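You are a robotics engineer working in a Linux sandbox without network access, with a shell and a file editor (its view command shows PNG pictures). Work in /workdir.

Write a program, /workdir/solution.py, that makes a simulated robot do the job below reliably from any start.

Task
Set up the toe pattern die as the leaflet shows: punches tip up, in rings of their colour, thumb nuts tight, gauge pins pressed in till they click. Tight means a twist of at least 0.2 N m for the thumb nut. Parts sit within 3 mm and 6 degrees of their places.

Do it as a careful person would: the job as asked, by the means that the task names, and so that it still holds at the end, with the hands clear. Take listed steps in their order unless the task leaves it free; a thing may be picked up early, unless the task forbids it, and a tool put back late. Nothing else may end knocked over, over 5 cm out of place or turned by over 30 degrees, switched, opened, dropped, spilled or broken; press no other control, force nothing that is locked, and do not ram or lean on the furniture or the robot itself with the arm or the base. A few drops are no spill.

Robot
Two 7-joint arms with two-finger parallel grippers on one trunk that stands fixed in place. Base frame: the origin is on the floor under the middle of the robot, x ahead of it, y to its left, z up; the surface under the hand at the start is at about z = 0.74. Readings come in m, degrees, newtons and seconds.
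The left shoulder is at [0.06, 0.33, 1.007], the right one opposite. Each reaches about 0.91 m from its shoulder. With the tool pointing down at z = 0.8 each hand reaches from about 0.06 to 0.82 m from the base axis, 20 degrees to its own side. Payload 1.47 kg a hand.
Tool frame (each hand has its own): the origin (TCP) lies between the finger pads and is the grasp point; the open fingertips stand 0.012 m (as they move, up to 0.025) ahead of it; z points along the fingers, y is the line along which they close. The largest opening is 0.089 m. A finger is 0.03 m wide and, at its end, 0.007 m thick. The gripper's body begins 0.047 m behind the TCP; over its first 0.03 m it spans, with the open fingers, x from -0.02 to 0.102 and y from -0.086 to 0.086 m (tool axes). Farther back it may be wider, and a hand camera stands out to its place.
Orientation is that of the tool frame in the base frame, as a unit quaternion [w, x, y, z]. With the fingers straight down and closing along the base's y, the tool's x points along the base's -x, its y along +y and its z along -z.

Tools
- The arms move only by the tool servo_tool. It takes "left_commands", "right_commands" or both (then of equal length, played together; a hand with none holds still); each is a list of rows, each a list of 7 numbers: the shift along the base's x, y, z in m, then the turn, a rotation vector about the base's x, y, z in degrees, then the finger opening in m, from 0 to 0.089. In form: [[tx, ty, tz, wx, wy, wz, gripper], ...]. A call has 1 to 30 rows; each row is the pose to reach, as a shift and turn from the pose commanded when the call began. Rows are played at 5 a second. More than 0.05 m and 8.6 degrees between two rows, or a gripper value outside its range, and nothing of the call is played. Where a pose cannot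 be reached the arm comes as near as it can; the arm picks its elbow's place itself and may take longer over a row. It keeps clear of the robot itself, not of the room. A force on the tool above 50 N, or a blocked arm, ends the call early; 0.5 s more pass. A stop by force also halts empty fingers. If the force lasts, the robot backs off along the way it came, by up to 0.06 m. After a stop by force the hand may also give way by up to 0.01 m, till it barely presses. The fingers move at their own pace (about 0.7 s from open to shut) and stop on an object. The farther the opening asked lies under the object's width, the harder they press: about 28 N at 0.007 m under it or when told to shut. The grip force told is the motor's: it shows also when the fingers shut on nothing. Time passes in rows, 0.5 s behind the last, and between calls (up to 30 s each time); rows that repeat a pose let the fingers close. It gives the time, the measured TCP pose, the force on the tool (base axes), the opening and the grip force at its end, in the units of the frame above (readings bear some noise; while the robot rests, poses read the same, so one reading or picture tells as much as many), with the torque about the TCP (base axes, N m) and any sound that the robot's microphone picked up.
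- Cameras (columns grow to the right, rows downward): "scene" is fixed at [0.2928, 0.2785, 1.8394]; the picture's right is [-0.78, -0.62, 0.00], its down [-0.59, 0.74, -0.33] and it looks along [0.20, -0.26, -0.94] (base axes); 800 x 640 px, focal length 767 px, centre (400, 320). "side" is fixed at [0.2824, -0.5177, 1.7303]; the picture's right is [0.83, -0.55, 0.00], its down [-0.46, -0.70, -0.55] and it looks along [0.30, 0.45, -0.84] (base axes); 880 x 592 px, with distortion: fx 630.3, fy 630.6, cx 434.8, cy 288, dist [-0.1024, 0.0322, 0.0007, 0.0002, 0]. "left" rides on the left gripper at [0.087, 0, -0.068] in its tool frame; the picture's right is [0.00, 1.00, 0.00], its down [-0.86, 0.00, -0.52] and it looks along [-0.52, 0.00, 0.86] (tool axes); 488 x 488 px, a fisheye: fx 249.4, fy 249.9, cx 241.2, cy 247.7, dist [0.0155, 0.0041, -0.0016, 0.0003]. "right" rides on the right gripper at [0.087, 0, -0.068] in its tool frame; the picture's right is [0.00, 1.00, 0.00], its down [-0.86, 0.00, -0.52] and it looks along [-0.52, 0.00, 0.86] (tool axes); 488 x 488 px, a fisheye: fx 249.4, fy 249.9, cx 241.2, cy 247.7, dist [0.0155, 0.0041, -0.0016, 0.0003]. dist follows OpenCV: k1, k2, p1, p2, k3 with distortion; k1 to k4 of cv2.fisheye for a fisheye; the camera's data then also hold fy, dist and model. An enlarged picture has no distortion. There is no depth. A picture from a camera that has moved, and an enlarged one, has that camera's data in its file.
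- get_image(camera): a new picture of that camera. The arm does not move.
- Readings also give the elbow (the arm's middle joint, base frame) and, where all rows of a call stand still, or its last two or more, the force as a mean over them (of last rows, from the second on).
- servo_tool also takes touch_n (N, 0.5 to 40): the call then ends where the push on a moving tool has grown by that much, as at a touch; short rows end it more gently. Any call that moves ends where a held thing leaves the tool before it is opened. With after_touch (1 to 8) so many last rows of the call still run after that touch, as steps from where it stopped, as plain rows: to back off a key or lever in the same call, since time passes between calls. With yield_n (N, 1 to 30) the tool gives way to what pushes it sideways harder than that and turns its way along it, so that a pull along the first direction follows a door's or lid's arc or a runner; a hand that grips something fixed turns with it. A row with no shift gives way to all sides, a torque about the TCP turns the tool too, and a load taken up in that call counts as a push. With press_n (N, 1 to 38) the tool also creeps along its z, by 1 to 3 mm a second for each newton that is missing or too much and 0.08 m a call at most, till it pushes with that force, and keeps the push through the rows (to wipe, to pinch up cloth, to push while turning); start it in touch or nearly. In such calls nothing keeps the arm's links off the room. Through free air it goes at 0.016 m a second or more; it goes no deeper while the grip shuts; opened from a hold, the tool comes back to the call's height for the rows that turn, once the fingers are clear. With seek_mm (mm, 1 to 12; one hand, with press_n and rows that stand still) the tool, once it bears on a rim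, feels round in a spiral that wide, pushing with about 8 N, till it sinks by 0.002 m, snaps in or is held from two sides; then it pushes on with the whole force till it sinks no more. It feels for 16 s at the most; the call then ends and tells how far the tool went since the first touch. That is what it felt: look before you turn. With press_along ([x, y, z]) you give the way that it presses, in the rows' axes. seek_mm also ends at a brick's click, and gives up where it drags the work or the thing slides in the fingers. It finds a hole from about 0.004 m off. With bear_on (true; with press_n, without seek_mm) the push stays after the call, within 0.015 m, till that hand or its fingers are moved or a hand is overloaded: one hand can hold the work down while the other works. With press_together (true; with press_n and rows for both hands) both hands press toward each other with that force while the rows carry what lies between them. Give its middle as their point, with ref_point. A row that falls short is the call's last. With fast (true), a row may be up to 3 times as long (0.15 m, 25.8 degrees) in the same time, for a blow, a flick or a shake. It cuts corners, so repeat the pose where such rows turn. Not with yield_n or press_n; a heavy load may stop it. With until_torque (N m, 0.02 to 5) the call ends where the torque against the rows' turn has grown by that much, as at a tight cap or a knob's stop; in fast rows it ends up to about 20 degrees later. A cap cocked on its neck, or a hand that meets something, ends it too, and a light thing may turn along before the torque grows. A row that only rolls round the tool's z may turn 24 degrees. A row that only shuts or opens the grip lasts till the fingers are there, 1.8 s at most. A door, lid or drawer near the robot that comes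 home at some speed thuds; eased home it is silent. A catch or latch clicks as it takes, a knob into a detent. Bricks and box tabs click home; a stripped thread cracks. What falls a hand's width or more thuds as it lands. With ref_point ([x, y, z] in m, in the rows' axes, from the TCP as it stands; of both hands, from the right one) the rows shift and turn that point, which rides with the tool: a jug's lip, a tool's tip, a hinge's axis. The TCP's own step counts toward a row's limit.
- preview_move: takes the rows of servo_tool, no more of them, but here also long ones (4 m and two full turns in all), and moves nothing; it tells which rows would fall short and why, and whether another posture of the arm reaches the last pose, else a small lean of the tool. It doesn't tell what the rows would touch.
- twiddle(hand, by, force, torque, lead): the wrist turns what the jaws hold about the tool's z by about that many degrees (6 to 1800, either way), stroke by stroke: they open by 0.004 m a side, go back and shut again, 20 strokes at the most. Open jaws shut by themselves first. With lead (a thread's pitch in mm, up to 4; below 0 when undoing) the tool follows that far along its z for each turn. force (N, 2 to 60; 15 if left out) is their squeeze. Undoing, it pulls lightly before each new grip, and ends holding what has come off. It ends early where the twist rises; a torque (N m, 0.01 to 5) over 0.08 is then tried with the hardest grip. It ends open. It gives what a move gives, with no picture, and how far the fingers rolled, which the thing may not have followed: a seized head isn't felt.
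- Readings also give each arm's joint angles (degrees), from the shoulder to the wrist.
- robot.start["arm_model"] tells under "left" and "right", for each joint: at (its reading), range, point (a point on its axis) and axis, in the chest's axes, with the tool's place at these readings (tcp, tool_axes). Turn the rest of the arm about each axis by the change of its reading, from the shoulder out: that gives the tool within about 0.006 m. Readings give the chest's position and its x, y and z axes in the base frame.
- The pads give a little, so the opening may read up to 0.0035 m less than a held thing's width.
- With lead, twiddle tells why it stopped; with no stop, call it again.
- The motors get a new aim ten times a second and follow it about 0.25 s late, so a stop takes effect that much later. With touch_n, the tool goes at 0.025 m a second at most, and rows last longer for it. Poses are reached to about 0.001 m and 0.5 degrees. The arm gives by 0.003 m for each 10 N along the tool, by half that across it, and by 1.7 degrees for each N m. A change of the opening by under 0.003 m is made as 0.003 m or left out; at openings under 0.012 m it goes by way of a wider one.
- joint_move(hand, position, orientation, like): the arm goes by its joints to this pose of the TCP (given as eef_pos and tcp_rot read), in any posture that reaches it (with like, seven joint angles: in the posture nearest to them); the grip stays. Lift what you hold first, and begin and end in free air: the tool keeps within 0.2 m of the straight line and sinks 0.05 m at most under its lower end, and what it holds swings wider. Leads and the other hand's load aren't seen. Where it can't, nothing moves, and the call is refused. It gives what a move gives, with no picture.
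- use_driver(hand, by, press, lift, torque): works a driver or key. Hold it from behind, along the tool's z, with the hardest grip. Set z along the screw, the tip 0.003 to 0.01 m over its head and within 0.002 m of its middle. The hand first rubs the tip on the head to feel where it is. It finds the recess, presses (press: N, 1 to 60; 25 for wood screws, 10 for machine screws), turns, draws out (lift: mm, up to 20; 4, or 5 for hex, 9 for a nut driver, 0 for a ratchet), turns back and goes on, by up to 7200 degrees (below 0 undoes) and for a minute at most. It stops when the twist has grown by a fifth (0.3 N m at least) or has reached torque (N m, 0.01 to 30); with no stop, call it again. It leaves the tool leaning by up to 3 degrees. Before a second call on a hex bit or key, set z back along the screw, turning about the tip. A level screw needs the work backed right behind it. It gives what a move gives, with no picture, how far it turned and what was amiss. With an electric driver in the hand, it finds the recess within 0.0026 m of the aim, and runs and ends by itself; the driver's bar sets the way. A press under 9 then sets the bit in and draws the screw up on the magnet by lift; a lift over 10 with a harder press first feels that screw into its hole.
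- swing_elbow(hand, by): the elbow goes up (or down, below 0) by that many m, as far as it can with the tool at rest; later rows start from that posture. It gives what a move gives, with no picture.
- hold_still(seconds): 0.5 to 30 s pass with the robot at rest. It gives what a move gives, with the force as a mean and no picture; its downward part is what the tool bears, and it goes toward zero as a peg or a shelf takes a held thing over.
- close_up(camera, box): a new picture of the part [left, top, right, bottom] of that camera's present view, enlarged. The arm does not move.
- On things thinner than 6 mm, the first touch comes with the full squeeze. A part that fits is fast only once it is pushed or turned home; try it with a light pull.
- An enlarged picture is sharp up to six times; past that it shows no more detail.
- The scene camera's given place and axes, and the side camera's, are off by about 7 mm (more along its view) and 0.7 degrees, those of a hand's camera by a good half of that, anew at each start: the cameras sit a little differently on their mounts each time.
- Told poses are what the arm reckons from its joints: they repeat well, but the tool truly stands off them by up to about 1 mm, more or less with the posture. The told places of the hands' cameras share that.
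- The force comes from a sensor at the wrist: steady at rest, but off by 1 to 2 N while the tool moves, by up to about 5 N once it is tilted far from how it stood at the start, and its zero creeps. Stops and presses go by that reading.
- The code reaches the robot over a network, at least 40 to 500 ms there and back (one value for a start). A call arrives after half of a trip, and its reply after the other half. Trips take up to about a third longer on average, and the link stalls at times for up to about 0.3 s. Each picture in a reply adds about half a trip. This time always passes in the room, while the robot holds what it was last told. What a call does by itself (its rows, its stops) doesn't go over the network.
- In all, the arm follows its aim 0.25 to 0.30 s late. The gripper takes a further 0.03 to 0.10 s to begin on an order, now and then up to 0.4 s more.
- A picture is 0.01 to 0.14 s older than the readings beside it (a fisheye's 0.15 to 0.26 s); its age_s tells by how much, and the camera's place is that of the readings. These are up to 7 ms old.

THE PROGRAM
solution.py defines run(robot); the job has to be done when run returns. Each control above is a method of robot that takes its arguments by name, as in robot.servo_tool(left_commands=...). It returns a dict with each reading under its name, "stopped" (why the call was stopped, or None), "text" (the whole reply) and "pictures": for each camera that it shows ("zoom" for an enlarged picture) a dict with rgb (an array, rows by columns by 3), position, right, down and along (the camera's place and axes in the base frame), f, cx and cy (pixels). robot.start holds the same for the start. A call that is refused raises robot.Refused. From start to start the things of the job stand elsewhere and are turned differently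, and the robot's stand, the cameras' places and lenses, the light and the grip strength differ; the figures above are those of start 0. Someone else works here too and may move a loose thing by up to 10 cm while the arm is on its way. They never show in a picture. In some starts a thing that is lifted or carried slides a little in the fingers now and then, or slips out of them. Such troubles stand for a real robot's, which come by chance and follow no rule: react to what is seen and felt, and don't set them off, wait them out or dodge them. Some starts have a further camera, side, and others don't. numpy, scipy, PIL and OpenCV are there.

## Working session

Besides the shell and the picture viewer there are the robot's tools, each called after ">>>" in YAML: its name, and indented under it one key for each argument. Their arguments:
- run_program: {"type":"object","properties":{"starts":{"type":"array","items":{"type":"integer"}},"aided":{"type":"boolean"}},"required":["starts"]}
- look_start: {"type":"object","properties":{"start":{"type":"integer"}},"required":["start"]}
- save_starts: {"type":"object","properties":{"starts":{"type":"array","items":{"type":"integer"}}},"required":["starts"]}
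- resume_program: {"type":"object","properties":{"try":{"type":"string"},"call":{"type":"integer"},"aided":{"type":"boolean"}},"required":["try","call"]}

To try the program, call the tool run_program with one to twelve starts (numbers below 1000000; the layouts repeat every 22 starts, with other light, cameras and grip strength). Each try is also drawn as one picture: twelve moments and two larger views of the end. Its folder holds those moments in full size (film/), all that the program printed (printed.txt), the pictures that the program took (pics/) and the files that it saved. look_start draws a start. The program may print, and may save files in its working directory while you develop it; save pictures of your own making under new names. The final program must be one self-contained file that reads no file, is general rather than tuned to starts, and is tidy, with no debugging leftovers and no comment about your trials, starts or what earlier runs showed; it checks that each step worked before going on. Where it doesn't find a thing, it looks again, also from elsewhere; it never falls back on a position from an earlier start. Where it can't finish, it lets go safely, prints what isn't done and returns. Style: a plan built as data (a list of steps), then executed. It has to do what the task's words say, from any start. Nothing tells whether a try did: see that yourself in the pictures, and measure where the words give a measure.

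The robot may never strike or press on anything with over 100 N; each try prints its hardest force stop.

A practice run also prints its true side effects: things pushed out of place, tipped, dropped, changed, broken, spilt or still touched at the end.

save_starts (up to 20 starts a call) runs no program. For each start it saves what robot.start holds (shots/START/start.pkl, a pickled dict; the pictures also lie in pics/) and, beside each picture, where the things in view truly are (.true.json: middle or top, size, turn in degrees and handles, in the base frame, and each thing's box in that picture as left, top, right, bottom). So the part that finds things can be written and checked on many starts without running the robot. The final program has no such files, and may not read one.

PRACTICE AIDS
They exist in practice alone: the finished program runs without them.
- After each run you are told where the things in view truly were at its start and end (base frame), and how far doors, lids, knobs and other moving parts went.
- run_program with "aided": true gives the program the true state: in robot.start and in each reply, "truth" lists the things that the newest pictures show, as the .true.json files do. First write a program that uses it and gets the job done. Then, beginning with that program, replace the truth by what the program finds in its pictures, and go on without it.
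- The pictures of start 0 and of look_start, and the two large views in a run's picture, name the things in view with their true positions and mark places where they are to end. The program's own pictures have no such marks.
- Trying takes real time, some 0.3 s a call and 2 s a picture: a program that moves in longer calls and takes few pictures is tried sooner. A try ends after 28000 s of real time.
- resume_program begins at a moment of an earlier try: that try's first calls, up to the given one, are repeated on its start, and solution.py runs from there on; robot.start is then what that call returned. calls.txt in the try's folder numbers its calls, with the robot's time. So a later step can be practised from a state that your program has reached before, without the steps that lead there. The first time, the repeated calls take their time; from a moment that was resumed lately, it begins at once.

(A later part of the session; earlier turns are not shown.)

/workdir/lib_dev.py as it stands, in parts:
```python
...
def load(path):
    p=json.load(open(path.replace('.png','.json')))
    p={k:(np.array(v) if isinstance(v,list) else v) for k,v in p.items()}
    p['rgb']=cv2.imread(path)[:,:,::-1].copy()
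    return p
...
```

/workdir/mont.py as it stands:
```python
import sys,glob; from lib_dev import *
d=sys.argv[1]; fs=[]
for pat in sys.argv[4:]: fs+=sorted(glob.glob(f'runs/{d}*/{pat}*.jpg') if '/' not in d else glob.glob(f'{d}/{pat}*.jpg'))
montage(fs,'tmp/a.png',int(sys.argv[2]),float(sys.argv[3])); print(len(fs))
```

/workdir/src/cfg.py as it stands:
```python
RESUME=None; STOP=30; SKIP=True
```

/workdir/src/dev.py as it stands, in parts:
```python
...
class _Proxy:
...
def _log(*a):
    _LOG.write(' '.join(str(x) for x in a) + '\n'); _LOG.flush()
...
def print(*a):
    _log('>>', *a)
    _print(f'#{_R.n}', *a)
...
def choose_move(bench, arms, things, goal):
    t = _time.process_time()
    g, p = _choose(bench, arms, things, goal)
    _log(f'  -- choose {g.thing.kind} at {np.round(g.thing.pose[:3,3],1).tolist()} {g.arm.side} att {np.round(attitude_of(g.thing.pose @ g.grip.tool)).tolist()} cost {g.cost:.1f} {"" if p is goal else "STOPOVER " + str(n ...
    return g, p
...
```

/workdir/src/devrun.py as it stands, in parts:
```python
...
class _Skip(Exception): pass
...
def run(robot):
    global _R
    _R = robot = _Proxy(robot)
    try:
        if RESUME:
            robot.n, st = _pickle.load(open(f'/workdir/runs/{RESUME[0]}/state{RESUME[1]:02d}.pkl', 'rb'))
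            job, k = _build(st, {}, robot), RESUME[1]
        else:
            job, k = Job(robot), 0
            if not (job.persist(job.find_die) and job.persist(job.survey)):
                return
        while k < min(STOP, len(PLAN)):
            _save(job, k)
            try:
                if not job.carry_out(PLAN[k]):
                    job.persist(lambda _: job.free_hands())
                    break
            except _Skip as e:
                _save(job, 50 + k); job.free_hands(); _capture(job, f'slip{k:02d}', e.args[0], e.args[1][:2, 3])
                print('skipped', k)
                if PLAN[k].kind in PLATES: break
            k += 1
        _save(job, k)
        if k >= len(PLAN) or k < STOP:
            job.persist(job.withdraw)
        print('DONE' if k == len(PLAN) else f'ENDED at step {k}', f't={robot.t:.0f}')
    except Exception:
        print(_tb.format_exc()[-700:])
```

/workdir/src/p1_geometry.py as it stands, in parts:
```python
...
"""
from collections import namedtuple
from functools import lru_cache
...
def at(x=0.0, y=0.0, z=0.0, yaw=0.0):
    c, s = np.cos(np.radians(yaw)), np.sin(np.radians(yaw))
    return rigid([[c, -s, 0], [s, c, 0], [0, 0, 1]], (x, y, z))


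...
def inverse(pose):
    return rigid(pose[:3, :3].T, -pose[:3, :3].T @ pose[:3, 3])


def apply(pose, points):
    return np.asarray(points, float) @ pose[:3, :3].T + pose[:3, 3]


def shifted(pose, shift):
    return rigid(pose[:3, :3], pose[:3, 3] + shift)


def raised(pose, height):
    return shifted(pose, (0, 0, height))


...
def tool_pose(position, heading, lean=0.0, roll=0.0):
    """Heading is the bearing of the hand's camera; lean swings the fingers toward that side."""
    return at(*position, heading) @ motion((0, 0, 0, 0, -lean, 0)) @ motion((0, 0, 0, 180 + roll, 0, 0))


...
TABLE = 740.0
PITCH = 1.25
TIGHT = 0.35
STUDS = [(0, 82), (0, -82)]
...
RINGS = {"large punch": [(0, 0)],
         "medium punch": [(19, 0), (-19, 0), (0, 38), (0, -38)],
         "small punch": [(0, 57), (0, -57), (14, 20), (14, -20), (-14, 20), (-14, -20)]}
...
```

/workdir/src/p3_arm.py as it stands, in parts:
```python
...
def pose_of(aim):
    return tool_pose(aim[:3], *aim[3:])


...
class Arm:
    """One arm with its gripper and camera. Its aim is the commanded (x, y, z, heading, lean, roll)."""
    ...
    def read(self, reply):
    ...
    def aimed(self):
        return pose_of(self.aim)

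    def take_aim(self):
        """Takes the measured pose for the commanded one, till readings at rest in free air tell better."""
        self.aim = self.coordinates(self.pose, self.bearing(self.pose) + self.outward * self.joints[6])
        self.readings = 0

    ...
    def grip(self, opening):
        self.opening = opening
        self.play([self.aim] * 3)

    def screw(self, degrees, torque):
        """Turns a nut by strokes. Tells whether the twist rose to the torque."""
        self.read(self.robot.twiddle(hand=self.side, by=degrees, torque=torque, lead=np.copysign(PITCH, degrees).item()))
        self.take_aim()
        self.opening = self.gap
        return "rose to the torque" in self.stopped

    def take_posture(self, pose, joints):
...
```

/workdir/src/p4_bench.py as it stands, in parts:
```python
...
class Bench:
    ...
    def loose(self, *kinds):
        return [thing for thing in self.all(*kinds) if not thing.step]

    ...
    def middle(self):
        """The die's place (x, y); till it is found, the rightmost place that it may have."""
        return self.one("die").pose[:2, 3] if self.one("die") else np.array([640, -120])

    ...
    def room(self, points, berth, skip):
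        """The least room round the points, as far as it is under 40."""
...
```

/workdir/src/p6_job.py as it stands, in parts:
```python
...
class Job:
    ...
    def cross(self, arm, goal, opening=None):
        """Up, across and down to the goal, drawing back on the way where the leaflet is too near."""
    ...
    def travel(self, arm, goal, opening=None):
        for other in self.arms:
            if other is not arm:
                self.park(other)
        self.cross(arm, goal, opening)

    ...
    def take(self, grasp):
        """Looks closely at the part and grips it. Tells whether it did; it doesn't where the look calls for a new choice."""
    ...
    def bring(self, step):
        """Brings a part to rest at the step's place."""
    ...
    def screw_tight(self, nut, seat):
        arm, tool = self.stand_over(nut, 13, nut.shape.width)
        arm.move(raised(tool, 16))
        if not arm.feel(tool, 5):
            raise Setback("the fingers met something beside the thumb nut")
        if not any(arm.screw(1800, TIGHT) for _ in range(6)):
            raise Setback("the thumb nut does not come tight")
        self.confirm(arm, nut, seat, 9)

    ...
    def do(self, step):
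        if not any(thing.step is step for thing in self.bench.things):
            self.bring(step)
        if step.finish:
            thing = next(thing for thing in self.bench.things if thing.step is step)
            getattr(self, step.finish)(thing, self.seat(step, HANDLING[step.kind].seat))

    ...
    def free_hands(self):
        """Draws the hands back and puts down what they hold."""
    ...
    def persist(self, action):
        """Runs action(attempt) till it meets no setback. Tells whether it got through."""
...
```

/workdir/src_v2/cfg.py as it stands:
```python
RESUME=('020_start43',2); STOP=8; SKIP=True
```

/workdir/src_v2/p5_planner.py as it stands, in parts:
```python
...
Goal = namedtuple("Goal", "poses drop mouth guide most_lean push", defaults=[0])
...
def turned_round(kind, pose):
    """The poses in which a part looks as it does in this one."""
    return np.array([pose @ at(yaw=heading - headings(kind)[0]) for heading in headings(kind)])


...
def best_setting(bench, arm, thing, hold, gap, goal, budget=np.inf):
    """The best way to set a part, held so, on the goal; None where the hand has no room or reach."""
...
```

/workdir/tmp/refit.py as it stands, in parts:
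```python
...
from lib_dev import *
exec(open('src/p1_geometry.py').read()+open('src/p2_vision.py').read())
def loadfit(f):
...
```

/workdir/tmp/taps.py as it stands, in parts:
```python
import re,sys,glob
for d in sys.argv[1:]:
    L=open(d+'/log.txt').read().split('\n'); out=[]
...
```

```bash
cd /workdir && python3 - <<'EOF'
a='src/p3_arm.py'
s=open(a).read()
s=s.replace('''        """Turns a nut by strokes. Tells whether the twist rose to the torque."""''','''        """Turns a nut by strokes. Gives the twist at which that ended: the torque, what the grip bore, or none."""''')
s=s.replace('''        return "rose to the torque" in self.stopped
''','''        borne = re.search(r"at about ([\\d.]+) N m", self.stopped)
        return torque if "rose to the torque" in self.stopped else float(borne[1]) if borne else 0.0
''')
open(a,'w').write(s)
g='src/p1_geometry.py'
s=open(g).read()
s=s.replace("from collections import namedtuple","import re\nfrom collections import namedtuple").replace("TIGHT = 0.35","TWIST, TIGHT = 0.32, 0.22")
open(g,'w').write(s)
p='src/p6_job.py'
s=open(p).read()
s=s.replace("if not any(arm.screw(1800, TIGHT) for _ in range(6)):","if not any(arm.screw(1800, TWIST) >= TIGHT for _ in range(6)):")
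open(p,'w').write(s)
EOF
cat > tmp/dropexp.py <<'EOF'

_log('cwd', _os.getcwd())
_m = re.search(r'start(\d+)', _os.getcwd())
DROP = not _m or int(_m[1]) >= 1000
if DROP:
    _rng = np.random.default_rng()
    _take = Job.take
    def _take2(self, grasp):
        grasp.arm.fuse = None
        ok = _take(self, grasp)
        if ok and _rng.random() < (0.7 if grasp.thing.kind not in ('backing plate', 'punch holder') else 0.0):
            grasp.arm.fuse = _rng.random()
        return ok
    Job.take = _take2
    _play3 = Arm.play
    def _play4(self, aims, **k):
        if self.load and getattr(self, 'fuse', None) is not None and len(aims) > 6:
            n = int(self.fuse * (len(aims) - 2)); self.fuse = None
            start, back = self.aim, self.aimed[:3, :3].T
            aims = (aims + aims[-1:] * 3)[:n + 3]
            rows = [[*(aim[:3] - start[:3]) / 1000, *Rotation.from_matrix(pose_of(aim)[:3, :3] @ back).as_rotvec(degrees=True), 0 if i < n else min(89, self.gap + 6) / 1000] for i, aim in enumerate(aims)]
            self.read(self.robot.servo_tool(**{self.side + "_commands": np.array(rows).tolist()}))
            self.take_aim(); self.opening = self.gap
            kind, self.load = self.load.kind, None
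            print('drop', kind, np.round(self.pose[:3, 3]).tolist())
            raise _Skip(kind, self.pose.copy())
        return _play3(self, aims, **k)
    Arm.play = _play4
    def _carry(self, step):
        try:
            if step.kind in ('thumb nut',): self.bring(step)
            else: self.do(step)
        except Setback as e:
            print('gave up', e)
            try:
                self.free_hands()
            except Setback as e:
                for arm in self.arms:
                    if arm.load:
                        arm.load = None; arm.grip(40)
            self.persist(self.survey)
        return True
    Job.carry_out = _carry
EOF
sed -i "s/if PLAN\[k\].kind in PLATES: break/if PLAN[k].kind in PLATES and k < 2: break/" src/devrun.py
./build.sh src/dev.py src/devrun.py src/cfg.py tmp/dropexp.py; head -3 runs/023_start44/log.txt; cat runs/023_start44/printed.txt; python3 - <<'EOF'
import glob
print([f for f in glob.glob('/workdir/runs/023_start44/*') if not f.split('/')[-1].startswith(('f0','state'))])
EOF
grep "==== state" runs/023_start4*/log.txt | tail -3; ps aux | head -20 | cut -c1-150
```

```text
  #1 t2 joint l 0 {'hand': 'left', 'position': [0.454, 0.0911, 1.01], 'orientation': [-3.0942020925592465e-32, -5.053215498074303e-16, 1.0, 6.123233995736766e-17], 'like': [10.611250534797813, -3.29089922903761, 20.0972085867572, 113.28297384393629, 1.205798550738419, 69.81209605389806, -149.72165894296768]} p[453.9, 91.0, 1009.9] g88.8 F[-0.4, -0.2, 0.1] j[9, -3, 21, 113, 1, 69, -149] ey0.31 
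  #2 t3 joint l 0 {'hand': 'left', 'position': [0.454, 0.0911, 1.01], 'orientation': [-3.0942020925592465e-32, -5.053215498074303e-16, 1.0, 6.123233995736766e-17], 'like': [-6.582109736057573, -3.8735985835132034, 36.749864030986814, 113.27419718410569, 2.4683486520744977, 69.84930088744854, -150.729282253306]} p[454.0, 91.1, 1010.0] g88.8 F[-0.4, 0.3, 0.1] j[-5, -3, 35, 113, 2, 69, -150] ey0.30 
  #3 t8 servo l 20  p[480.7, 215.9, 1032.1] g88.8 F[0.0, -0.2, 0.2] j[-20, -24, 26, 132, 31, 55, -56] ey0.28 
#305 Setback: the spring is not where it was
#381 Setback: the thumb nut does not come tight
#486 DONE t=1548
['/workdir/runs/023_start44/log.txt', '/workdir/runs/023_start44/film', '/workdir/runs/023_start44/calls.txt', '/workdir/runs/023_start44/solution.py', '/workdir/runs/023_start44/printed.txt', '/workdir/runs/023_start44/pics', '/workdir/runs/023_start44/film.png']
runs/023_start45/log.txt:==== state 18 at call 424, real 1003 s, cpu 51 s
runs/023_start45/log.txt:==== state 19 at call 451, real 1030 s, cpu 52 s
runs/023_start45/log.txt:==== state 20 at call 479, real 1059 s, cpu 53 s
USER       PID %CPU %MEM    VSZ   RSS TTY      STAT START   TIME COMMAND
root         1  0.5  0.3  66136 13632 ?        S<Ll 05:35   1:24 /process_api --firecracker-init --addr 0.0.0.0:2024 --max-ws-buffer-size 32768 --bloc
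root         2  0.0  0.0      0     0 ?        S    05:35   0:00 [kthreadd]
root         3  0.0  0.0      0     0 ?        S    05:35   0:00 [pool_workqueue_release]
root         4  0.0  0.0      0     0 ?        I<   05:35   0:00 [kworker/R-rcu_gp]
root         5  0.0  0.0      0     0 ?        I<   05:35   0:00 [kworker/R-sync_wq]
root         6  0.0  0.0      0     0 ?        I<   05:35   0:00 [kworker/R-kvfree_rcu_reclaim]
root         7  0.0  0.0      0     0 ?        I<   05:35   0:00 [kworker/R-slub_flushwq]
root         8  0.0  0.0      0     0 ?        I<   05:35   0:00 [kworker/R-netns]
root        10  0.0  0.0      0     0 ?        I<   05:35   0:00 [kworker/0:0H-kblockd]
root        13  0.0  0.0      0     0 ?        I<   05:35   0:00 [kworker/R-mm_percpu_wq]
root        14  0.0  0.0      0     0 ?        S    05:35   0:00 [ksoftirqd/0]
root        15  0.0  0.0      0     0 ?        I    05:35   0:03 [rcu_preempt]
root        16  0.0  0.0      0     0 ?        S    05:35   0:00 [rcu_exp_par_gp_kthread_worker/0]
root        17  0.0  0.0      0     0 ?        S    05:35   0:00 [rcu_exp_gp_kthread_worker]
root        18  0.0  0.0      0     0 ?        S    05:35   0:00 [migration/0]
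root        19  0.0  0.0      0     0 ?        I<   05:35   0:00 [kworker/R-vmap_drain]
root        20  0.0  0.0      0     0 ?        I<   05:35   0:00 [kworker/R-vmap_drain_helpers]
root        21  0.0  0.0      0     0 ?        S    05:35   0:00 [cpuhp/0]
root        22  0.0  0.0      0     0 ?        S    05:35   0:00 [cpuhp/1]
```

```bash
cd /workdir && sed -i 's/^DROP = .*/DROP = True/; s/            print(.drop., kind/            _log("drop", kind/' tmp/dropexp.py && sed -i "s/print('skipped', k)/_log('skipped', k)/" src/devrun.py && ./build.sh src/dev.py src/devrun.py src/cfg.py tmp/dropexp.py
```

```text
(no output)
```

>>> run_program:
  starts: [1002,1003,1005,1008,1011,1014,1017,1020]
  aided: true

```text
start 1002: the program ran to its end; ended at 703 s after 425 calls; force stops 0; side effects: none; picture: runs/024_start1002/film.png
truly, at the start (base frame, m): backing plate middle [0.571, 0.179, 0.762], turned -67.0 degrees; punch holder middle [0.653, 0.215, 0.769], turned -67.0 degrees; stripper plate middle [0.488, 0.143, 0.763], turned -67.0 degrees; large punch middle [0.539, -0.375, 0.765], turned -124.0 degrees; medium punch middle [0.55, -0.286, 0.765], turned -124.0 degrees; medium punch middle [0.517, -0.408, 0.765], turned -124.0 degrees; medium punch middle [0.595, -0.363, 0.765], turned -124.0 degrees; medium punch middle [0.462, -0.419, 0.765], turned -124.0 degrees; small punch middle [0.528, -0.319, 0.765], turned -124.0 degrees; small punch middle [0.506, -0.352, 0.765], turned -124.0 degrees; small punch middle [0.484, -0.386, 0.765], turned -124.0 degrees; small punch middle [0.583, -0.308, 0.765], turned -124.0 degrees; small punch middle [0.561, -0.341, 0.765], turned -124.0 degrees; small punch middle [0.495,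 -0.441, 0.765], turned -124.0 degrees; urethane spring middle [0.7, -0.312, 0.748], turned 25.0 degrees; urethane spring middle [0.81, -0.401, 0.748], turned -14.0 degrees
truly, at the end (base frame, m): backing plate middle [0.667, -0.06, 0.762], turned -90.0 degrees; punch holder middle [0.667, -0.06, 0.773], turned -90.0 degrees; stripper plate middle [0.572, 0.18, 0.763], turned -67.0 degrees; large punch middle [0.522, -0.091, 0.744], turned -34.0 degrees; medium punch middle [0.667, -0.022, 0.784], turned -105.0 degrees; medium punch middle [0.54, -0.032, 0.744], turned -121.0 degrees; medium punch middle [0.632, -0.242, 0.744], turned 22.0 degrees; medium punch middle [0.445, -0.409, 0.762], turned 152.0 degrees; small punch middle [0.66, -0.113, 0.802], turned -122.0 degrees; small punch middle [0.495, -0.369, 0.762], turned 155.0 degrees; small punch middle [0.536, -0.271, 0.778], turned -114.0 degrees; small punch middle [0.615, -0.217, 0.744], turned 177.0 degrees; small punch middle [0.661, -0.227, 0.744], turned 52.0 degrees; small punch middle [0.582, -0.226, 0.744], turned -48.0 degrees; urethane spring middle [0.667, 0.021, 0.79], turned 54.0 degrees; urethane spring middle [0.753, -0.403, 0.748], turned 23.0 degrees
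#336 gave up the hand has no room to set the stripper plate down
#425 DONE t=703

start 1003: the program ran to its end; ended at 743 s after 468 calls; force stops 0; side effects: none; picture: runs/024_start1003/film.png
truly, at the start (base frame, m): backing plate middle [0.688, 0.43, 0.762], turned -94.0 degrees; punch holder middle [0.778, 0.424, 0.769], turned -94.0 degrees; stripper plate middle [0.598, 0.437, 0.763], turned -94.0 degrees; large punch middle [0.488, -0.185, 0.765], turned -91.0 degrees; medium punch middle [0.449, -0.104, 0.765], turned -91.0 degrees; medium punch middle [0.487, -0.225, 0.765], turned -91.0 degrees; medium punch middle [0.528, -0.145, 0.765], turned -91.0 degrees; medium punch middle [0.447, -0.264, 0.765], turned -91.0 degrees; small punch middle [0.448, -0.144, 0.765], turned -91.0 degrees; small punch middle [0.448, -0.184, 0.765], turned -91.0 degrees; small punch middle [0.447, -0.224, 0.765], turned -91.0 degrees; small punch middle [0.489, -0.105, 0.765], turned -91.0 degrees; small punch middle [0.488, -0.145, 0.765], turned -91.0 degrees; small punch middle [0.487, -0.265, 0.765], turned -91.0 degrees; urethane spring middle [0.534, 0.079, 0.748], turned 7.0 degrees; urethane spring middle [0.751, -0.236, 0.748], turned -13.0 degrees
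truly, at the end (base frame, m): backing plate middle [0.617, 0.09, 0.762], turned 90.0 degrees; punch holder middle [0.617, 0.09, 0.773], turned 90.0 degrees; stripper plate middle [0.6, 0.405, 0.763], turned -110.0 degrees; large punch middle [0.482, -0.003, 0.744], turned -9.0 degrees; medium punch middle [0.236, -0.027, 0.744], turned -21.0 degrees; medium punch middle [0.593, 0.075, 0.786], turned -2.0 degrees; medium punch middle [0.599, 0.011, 0.802], turned -61.0 degrees; medium punch middle [0.636, 0.089, 0.784], turned -75.0 degrees; small punch middle [0.603, 0.07, 0.784], turned -94.0 degrees; small punch middle [0.631, 0.07, 0.784], turned -30.0 degrees; small punch middle [0.502, -0.05, 0.744], turned 112.0 degrees; small punch middle [0.618, 0.108, 0.802], turned 43.0 degrees; small punch middle [0.488, -0.144, 0.765], turned -91.0 degrees; small punch middle [0.486, -0.264, 0.765], turned -90.0 degrees; urethane spring middle [0.617, 0.171, 0.79], turned 6.0 degrees; urethane spring middle [0.743, -0.242, 0.748], turned -10.0 degrees
#192 gave up the small punch stands too high
#271 gave up something is in the way of the small punch
#396 gave up the fingers missed the thumb nut
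#468 DONE t=744

start 1005: the program ran to its end; ended at 897 s after 454 calls; force stops 0; side effects: none; picture: runs/024_start1005/film.png
truly, at the start (base frame, m): backing plate middle [0.646, 0.291, 0.762], turned -82.0 degrees; punch holder middle [0.735, 0.303, 0.769], turned -82.0 degrees; stripper plate middle [0.557, 0.279, 0.763], turned -82.0 degrees; large punch middle [0.582, -0.321, 0.765], turned -77.0 degrees; medium punch middle [0.525, -0.252, 0.765], turned -77.0 degrees; medium punch middle [0.592, -0.36, 0.765], turned -77.0 degrees; medium punch middle [0.612, -0.273, 0.765], turned -77.0 degrees; medium punch middle [0.562, -0.408, 0.765], turned -77.0 degrees; small punch middle [0.534, -0.291, 0.765], turned -77.0 degrees; small punch middle [0.543, -0.33, 0.765], turned -77.0 degrees; small punch middle [0.553, -0.369, 0.765], turned -77.0 degrees; small punch middle [0.564, -0.243, 0.765], turned -77.0 degrees; small punch middle [0.573, -0.282, 0.765], turned -77.0 degrees; small punch middle [0.601, -0.399, 0.765], turned -77.0 degrees; urethane spring middle [0.927, -0.384, 0.748], turned 128.0 degrees; urethane spring middle [0.756, -0.124, 0.748], turned -179.0 degrees
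truly, at the end (base frame, m): backing plate middle [0.667, -0.01, 0.762], turned -90.0 degrees; punch holder middle [0.667, -0.01, 0.773], turned -90.0 degrees; stripper plate middle [0.647, 0.293, 0.763], turned -82.0 degrees; large punch middle [0.617, -0.118, 0.764], turned -1.0 degrees; medium punch middle [0.687, -0.002, 0.802], turned -60.0 degrees; medium punch middle [0.649, -0.01, 0.784], turned -58.0 degrees; medium punch middle [0.647, -0.134, 0.78], turned -69.0 degrees; medium punch middle [0.663, 0.006, 0.786], turned -16.0 degrees; small punch middle [0.582, -0.183, 0.744], turned -11.0 degrees; small punch middle [0.59, 0.002, 0.744], turned 4.0 degrees; small punch middle [0.564, -0.329, 0.778], turned -76.0 degrees; small punch middle [0.678, -0.192, 0.744], turned 84.0 degrees; small punch middle [0.588, -0.246, 0.762], turned 1.0 degrees; small punch middle [0.618, -0.326, 0.762], turned 18.0 degrees; urethane spring middle [0.755, -0.239, 0.748], turned 157.0 degrees; urethane spring middle [0.753, -0.123, 0.748], turned -166.0 degrees
#202 the small punch slipped out of the fingers [580.0, -284.0, 896.0]
#250 the small punch slipped out of the fingers [620.0, -258.0, 896.0]
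#264 the spring slipped out of the fingers [759.0, -123.0, 800.0]
#352 gave up the stripper plate does not go in
#454 DONE t=896

start 1008: the program ran to its end; ended at 780 s after 442 calls; force stops 0; side effects: none; picture: runs/024_start1008/film.png
truly, at the start (base frame, m): backing plate middle [0.638, 0.319, 0.762], turned -63.0 degrees; punch holder middle [0.719, 0.359, 0.769], turned -63.0 degrees; stripper plate middle [0.558, 0.279, 0.763], turned -63.0 degrees; large punch middle [0.598, -0.281, 0.765], turned -91.0 degrees; medium punch middle [0.559, -0.2, 0.765], turned -91.0 degrees; medium punch middle [0.597, -0.321, 0.765], turned -91.0 degrees; medium punch middle [0.639, -0.242, 0.765], turned -91.0 degrees; medium punch middle [0.557, -0.36, 0.765], turned -91.0 degrees; small punch middle [0.559, -0.24, 0.765], turned -91.0 degrees; small punch middle [0.558, -0.28, 0.765], turned -91.0 degrees; small punch middle [0.557, -0.32, 0.765], turned -91.0 degrees; small punch middle [0.599, -0.201, 0.765], turned -91.0 degrees; small punch middle [0.599, -0.241, 0.765], turned -91.0 degrees; small punch middle [0.597, -0.361, 0.765], turned -91.0 degrees; urethane spring middle [0.557, 0.02, 0.748], turned 12.0 degrees; urethane spring middle [0.497, -0.081, 0.748], turned -163.0 degrees
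truly, at the end (base frame, m): backing plate middle [0.667, 0.04, 0.762], turned -90.0 degrees; punch holder middle [0.667, 0.04, 0.773], turned -90.0 degrees; stripper plate middle [0.668, 0.04, 0.801], turned -90.0 degrees; large punch middle [0.606, -0.195, 0.762], turned -170.0 degrees; medium punch middle [0.626, -0.017, 0.764], turned -24.0 degrees; medium punch middle [0.667, 0.078, 0.784], turned -60.0 degrees; medium punch middle [0.667, 0.002, 0.784], turned -74.0 degrees; medium punch middle [0.686, 0.04, 0.784], turned -60.0 degrees; small punch middle [0.667, -0.018, 0.784], turned -14.0 degrees; small punch middle [0.58, -0.31, 0.762], turned 154.0 degrees; small punch middle [0.569, -0.025, 0.744], turned 2.0 degrees; small punch middle [0.599, -0.2, 0.765], turned -91.0 degrees; small punch middle [0.598, -0.24, 0.765], turned -91.0 degrees; small punch middle [0.675, 0.001, 0.786], turned -8.0 degrees; urethane spring middle [0.667, 0.121, 0.79], turned 25.0 degrees; urethane spring middle [0.667, -0.042, 0.79], turned -134.0 degrees
#254 gave up the fingers met something beside the small punch
#442 DONE t=780

start 1011: the program ran to its end; ended at 819 s after 418 calls; force stops 0; side effects: none; picture: runs/024_start1011/film.png
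truly, at the start (base frame, m): backing plate middle [0.724, 0.317, 0.762], turned -88.0 degrees; punch holder middle [0.813, 0.32, 0.769], turned -88.0 degrees; stripper plate middle [0.634, 0.314, 0.763], turned -88.0 degrees; large punch middle [0.491, -0.314, 0.765], turned -97.0 degrees; medium punch middle [0.462, -0.229, 0.765], turned -97.0 degrees; medium punch middle [0.486, -0.353, 0.765], turned -97.0 degrees; medium punch middle [0.536, -0.279, 0.765], turned -97.0 degrees; medium punch middle [0.442, -0.388, 0.765], turned -97.0 degrees; small punch middle [0.457, -0.269, 0.765], turned -97.0 degrees; small punch middle [0.452, -0.309, 0.765], turned -97.0 degrees; small punch middle [0.447, -0.348, 0.765], turned -97.0 degrees; small punch middle [0.501, -0.234, 0.765], turned -97.0 degrees; small punch middle [0.496, -0.274, 0.765], turned -97.0 degrees; small punch middle [0.481, -0.393, 0.765], turned -97.0 degrees; urethane spring middle [0.882, -0.335, 0.748], turned 46.0 degrees; urethane spring middle [0.622, -0.375, 0.748], turned -170.0 degrees
truly, at the end (base frame, m): backing plate middle [0.617, -0.01, 0.762], turned -90.0 degrees; punch holder middle [0.617, -0.01, 0.773], turned -90.0 degrees; stripper plate middle [0.617, -0.01, 0.801], turned -90.0 degrees; large punch middle [0.594, -0.011, 0.786], turned 137.0 degrees; medium punch middle [0.474, -0.082, 0.744], turned 175.0 degrees; medium punch middle [0.55, -0.077, 0.744], turned -1.0 degrees; medium punch middle [0.581, -0.083, 0.764], turned 11.0 degrees; medium punch middle [0.74, 0.001, 0.744], turned -86.0 degrees; small punch middle [0.546, -0.164, 0.744], turned -81.0 degrees; small punch middle [0.634, 0.025, 0.786], turned 6.0 degrees; small punch middle [0.617,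 -0.067, 0.784], turned -60.0 degrees; small punch middle [0.573, -0.093, 0.78], turned -49.0 degrees; small punch middle [0.603, 0.01, 0.784], turned -74.0 degrees; small punch middle [0.586, -0.141, 0.76], turned -68.0 degrees; urethane spring middle [0.628, -0.104, 0.79], turned 131.0 degrees; urethane spring middle [0.614, -0.025, 0.79], turned -127.0 degrees
#339 gave up the thumb nut is not where it was
#418 DONE t=818

start 1014: the program ran to its end; ended at 810 s after 420 calls; force stops 0; side effects: die spring on the floor; picture: runs/024_start1014/film.png
truly, at the start (base frame, m): backing plate middle [0.545, 0.348, 0.762], turned -76.0 degrees; punch holder middle [0.633, 0.37, 0.769], turned -76.0 degrees; stripper plate middle [0.458, 0.326, 0.763], turned -76.0 degrees; large punch middle [0.556, -0.178, 0.765], turned -87.0 degrees; medium punch middle [0.512, -0.1, 0.765], turned -87.0 degrees; medium punch middle [0.559, -0.218, 0.765], turned -87.0 degrees; medium punch middle [0.594, -0.136, 0.765], turned -87.0 degrees; medium punch middle [0.521, -0.26, 0.765], turned -87.0 degrees; small punch middle [0.514, -0.14, 0.765], turned -87.0 degrees; small punch middle [0.517, -0.18, 0.765], turned -87.0 degrees; small punch middle [0.519, -0.22, 0.765], turned -87.0 degrees; small punch middle [0.552, -0.098, 0.765], turned -87.0 degrees; small punch middle [0.554, -0.138, 0.765], turned -87.0 degrees; small punch middle [0.561, -0.258, 0.765], turned -87.0 degrees; urethane spring middle [0.722, 0.212, 0.748], turned 119.0 degrees; urethane spring middle [0.428, 0.11, 0.748], turned -137.0 degrees
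truly, at the end (base frame, m): backing plate middle [0.617, 0.09, 0.762], turned -90.0 degrees; punch holder middle [0.617, 0.089, 0.773], turned -90.0 degrees; stripper plate middle [0.617, 0.09, 0.785], turned -90.0 degrees; large punch middle [0.557, -0.178, 0.765], turned -72.0 degrees; medium punch middle [0.636, 0.09, 0.784], turned -60.0 degrees; medium punch middle [0.589, -0.057, 0.744], turned -28.0 degrees; medium punch middle [0.669, -0.081, 0.744], turned -81.0 degrees; medium punch middle [0.598, 0.09, 0.784], turned -45.0 degrees; small punch middle [0.631, 0.07, 0.784], turned -31.0 degrees; small punch middle [0.616, 0.033, 0.784], turned -72.0 degrees; small punch middle [0.631, 0.11, 0.784], turned -28.0 degrees; small punch middle [0.547, -0.055, 0.744], turned 118.0 degrees; small punch middle [0.603, 0.069, 0.784], turned 0.0 degrees; small punch middle [0.603, 0.109, 0.784], turned -15.0 degrees; urethane spring middle [0.664, 0.28, 0.75], turned 108.0 degrees; thumb nut middle [0.578, 0.031, 0.774], turned -91.0 degrees
#393 gave up no gauge pin is in sight
#420 DONE t=810

start 1017: the program ran to its end; ended at 722 s after 445 calls; force stops 0; side effects: none; picture: runs/024_start1017/film.png
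truly, at the start (base frame, m): backing plate middle [0.578, 0.304, 0.762], turned -69.0 degrees; punch holder middle [0.661, 0.337, 0.769], turned -69.0 degrees; stripper plate middle [0.494, 0.271, 0.763], turned -69.0 degrees; large punch middle [0.622, -0.3, 0.765], turned -90.0 degrees; medium punch middle [0.582, -0.22, 0.765], turned -90.0 degrees; medium punch middle [0.622, -0.34, 0.765], turned -90.0 degrees; medium punch middle [0.662, -0.26, 0.765], turned -90.0 degrees; medium punch middle [0.582, -0.38, 0.765], turned -90.0 degrees; small punch middle [0.582, -0.26, 0.765], turned -90.0 degrees; small punch middle [0.582, -0.3, 0.765], turned -90.0 degrees; small punch middle [0.582, -0.34, 0.765], turned -90.0 degrees; small punch middle [0.622, -0.22, 0.765], turned -90.0 degrees; small punch middle [0.622, -0.26, 0.765], turned -90.0 degrees; small punch middle [0.622, -0.38, 0.765], turned -90.0 degrees; urethane spring middle [0.743, -0.176, 0.748], turned 121.0 degrees; urethane spring middle [0.851, -0.249, 0.748], turned -76.0 degrees
truly, at the end (base frame, m): backing plate middle [0.667, -0.01, 0.762], turned -90.0 degrees; punch holder middle [0.668, -0.011, 0.773], turned -90.0 degrees; stripper plate middle [0.58, 0.305, 0.763], turned -69.0 degrees; large punch middle [0.668, -0.011, 0.784], turned -61.0 degrees; medium punch middle [0.687, -0.011, 0.784], turned -75.0 degrees; medium punch middle [0.649, -0.107, 0.802], turned -63.0 degrees; medium punch middle [0.668, -0.049, 0.784], turned -60.0 degrees; medium punch middle [0.576, -0.025, 0.744], turned -52.0 degrees; small punch middle [0.682, 0.009, 0.784], turned -29.0 degrees; small punch middle [0.579, -0.228, 0.762], turned -137.0 degrees; small punch middle [0.668, 0.046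, 0.784], turned -90.0 degrees; small punch middle [0.653, 0.009, 0.784], turned -73.0 degrees; small punch middle [0.605, -0.21, 0.762], turned -88.0 degrees; small punch middle [0.681, -0.03, 0.784], turned -30.0 degrees; urethane spring middle [0.667, 0.071, 0.79], turned 165.0 degrees; urethane spring middle [0.667, -0.093, 0.79], turned -61.0 degrees
#361 gave up the stripper plate does not go in
#445 DONE t=722

start 1020: the program ran to its end; ended at 701 s after 378 calls; force stops 0; side effects: none; picture: runs/024_start1020/film.png
truly, at the start (base frame, m): backing plate middle [0.568, 0.242, 0.762], turned -65.0 degrees; punch holder middle [0.65, 0.28, 0.769], turned -65.0 degrees; stripper plate middle [0.486, 0.204, 0.763], turned -65.0 degrees; large punch middle [0.516, -0.384, 0.765], turned -106.0 degrees; medium punch middle [0.5, -0.296, 0.765], turned -106.0 degrees; medium punch middle [0.505, -0.423, 0.765], turned -106.0 degrees; medium punch middle [0.566, -0.357, 0.765], turned -106.0 degrees; medium punch middle [0.455, -0.45, 0.765], turned -106.0 degrees; small punch middle [0.489, -0.335, 0.765], turned -106.0 degrees; small punch middle [0.478, -0.373, 0.765], turned -106.0 degrees; small punch middle [0.466, -0.412, 0.765], turned -106.0 degrees; small punch middle [0.538, -0.307, 0.765], turned -106.0 degrees; small punch middle [0.527, -0.346, 0.765], turned -106.0 degrees; small punch middle [0.494, -0.461, 0.765], turned -106.0 degrees; urethane spring middle [0.543, -0.155, 0.748], turned 118.0 degrees; urethane spring middle [0.776, -0.391, 0.748], turned 137.0 degrees
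truly, at the end (base frame, m): backing plate middle [0.617, -0.06, 0.762], turned -90.0 degrees; punch holder middle [0.617, -0.061, 0.773], turned -90.0 degrees; stripper plate middle [0.487, 0.205, 0.763], turned -64.0 degrees; large punch middle [0.596, -0.131, 0.802], turned -67.0 degrees; medium punch middle [0.534, -0.192, 0.744], turned -14.0 degrees; medium punch middle [0.616, -0.023, 0.784], turned -60.0 degrees; medium punch middle [0.596, -0.231, 0.744], turned -23.0 degrees; medium punch middle [0.639, -0.065, 0.802], turned -54.0 degrees; small punch middle [0.52, -0.245, 0.744], turned -13.0 degrees; small punch middle [0.464, -0.387, 0.762], turned -34.0 degrees; small punch middle [0.497, -0.287, 0.762], turned -153.0 degrees; small punch middle [0.603, -0.081, 0.784], turned -74.0 degrees; small punch middle [0.578, -0.141, 0.78], turned -56.0 degrees; small punch middle [0.631, -0.107, 0.786], turned 0.0 degrees; urethane spring middle [0.617, -0.142, 0.79], turned 131.0 degrees; urethane spring middle [0.715, -0.231, 0.748], turned 140.0 degrees
#378 DONE t=701
```

```bash
cd /workdir; ls runs/024*/slip*.pkl | wc -l; python3 mont.py runs/024_start1002 4 0.8 slip0[2-8]; python3 - <<'EOF'
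import pickle,cv2
d=pickle.load(open('runs/024_start1002/slip02.pkl','rb')); print(d['kind'],d['place'],cv2.imdecode(d['views'][0]['pic']['rgb'],1).shape,d['views'][0]['pic']['f'])
print([t for t in d['truth'] if 'large' in str(t)])
EOF
```

```text
95
12
large punch [ 646.8 -109.1] (488, 488, 3) 449.8
[{'name': 'large punch', 'centre': [0.522, -0.091, 0.744], 'size': [0.008, 0.008, 0.04], 'yaw': -34.0, 'tilt': 90, 'foot_top_z': [0.739, 0.749]}]
```

View /workdir/tmp/a.png

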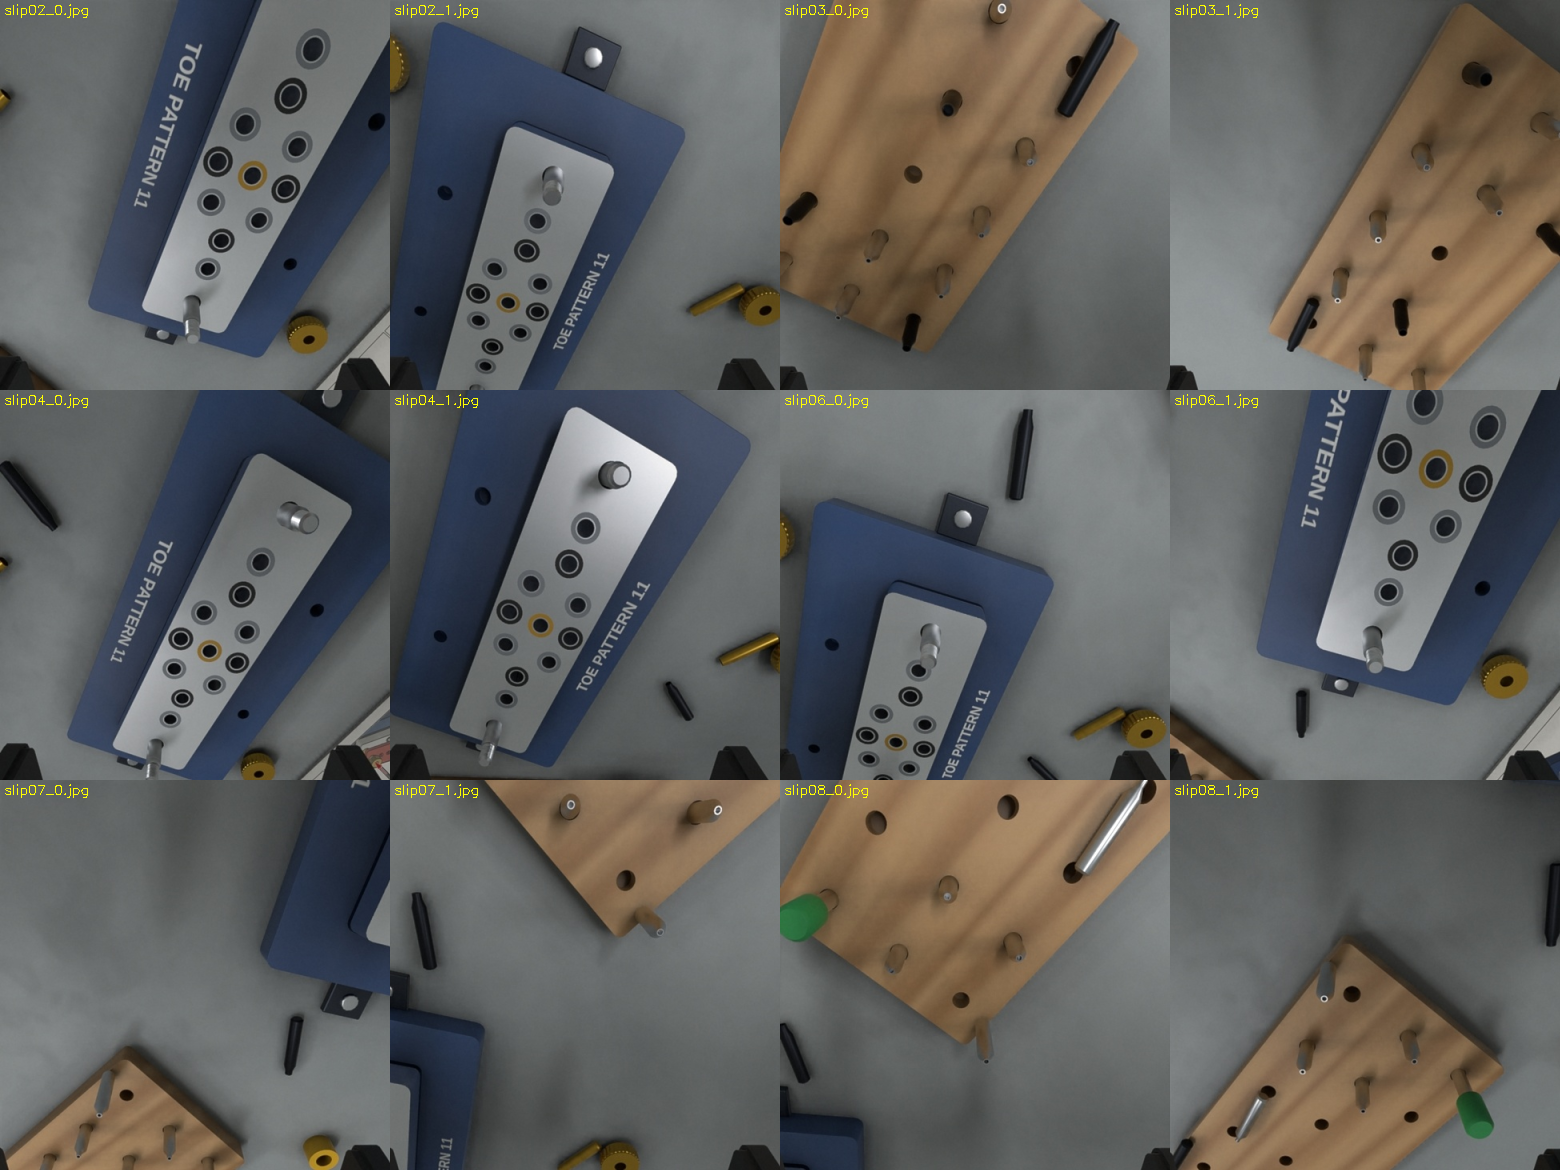

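```bash
cd /workdir && cat > tmp/fallexp.py <<'EOF'

def run(robot):
    global _R
    _R = robot = _Proxy(robot)
    job = Job(robot)
    if not (job.persist(job.find_die) and job.persist(job.survey)):
        return
    b = job.bench
    combos = list(product((20, 50, 108), (35, 70, 150))) + [(50, 50), (20, 50)]
    np.random.default_rng().shuffle(combos)
    spots = [at(x, y, TABLE) for x in (340, 420) for y in np.arange(-140, 250, 65) + b.middle()[1]]
    spots = [p for p in spots if b.room(apply(p, [(0, 0, 5), (0, -40, 5)]), np.zeros(2), []) > 25]
    out = []
    for (h, v), spot in zip(combos, spots):
        try:
            things = b.loose(*RINGS)
            goal = Goal(turned_round('small punch', spot), 0, 0, None, 10)
            g, _ = choose_move(b, job.arms[1:], things, goal)
            if not job.take(g): continue
            arm = g.arm
            st = best_setting(b, arm, arm.load, arm.hold, arm.gap, goal)
            tool = raised(st.pose, h) @ inverse(arm.hold)
            n = 4
            job.travel(arm, shifted(tool, (0, -min(v * 0.2 * n, 40 if h < 40 else 200), 0)))
            n = int(round(-(arm.aim[1] - tool[1, 3]) / (v * 0.2)))
            rows = [[0, (i + 1) * v * 0.2 / 1000, 0, 0, 0, 0, 0 if i < n else 0.014] for i in range(n + 3)]
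            arm.read(robot.servo_tool(right_commands=rows)); arm.take_aim(); arm.opening = arm.gap
            kind, arm.load = arm.load.kind, None
            job.cross(arm, tool_pose(spot[:3, 3] + (0, 30, 260), 0), 89)
            robot.get_image(camera='right')
            out.append((h, v, kind, spot[:2, 3].tolist(), [t for t in _R.truth if t['name'] == kind]))
            _pickle.dump(out, open('falls.pkl', 'wb'))
        except Setback as e:
            _log(e); job.free_hands()
        except _Skip:
            job.free_hands()
EOF
./build.sh src/dev.py src/devrun.py src/cfg.py tmp/fallexp.py
```

```text
(no output)
```

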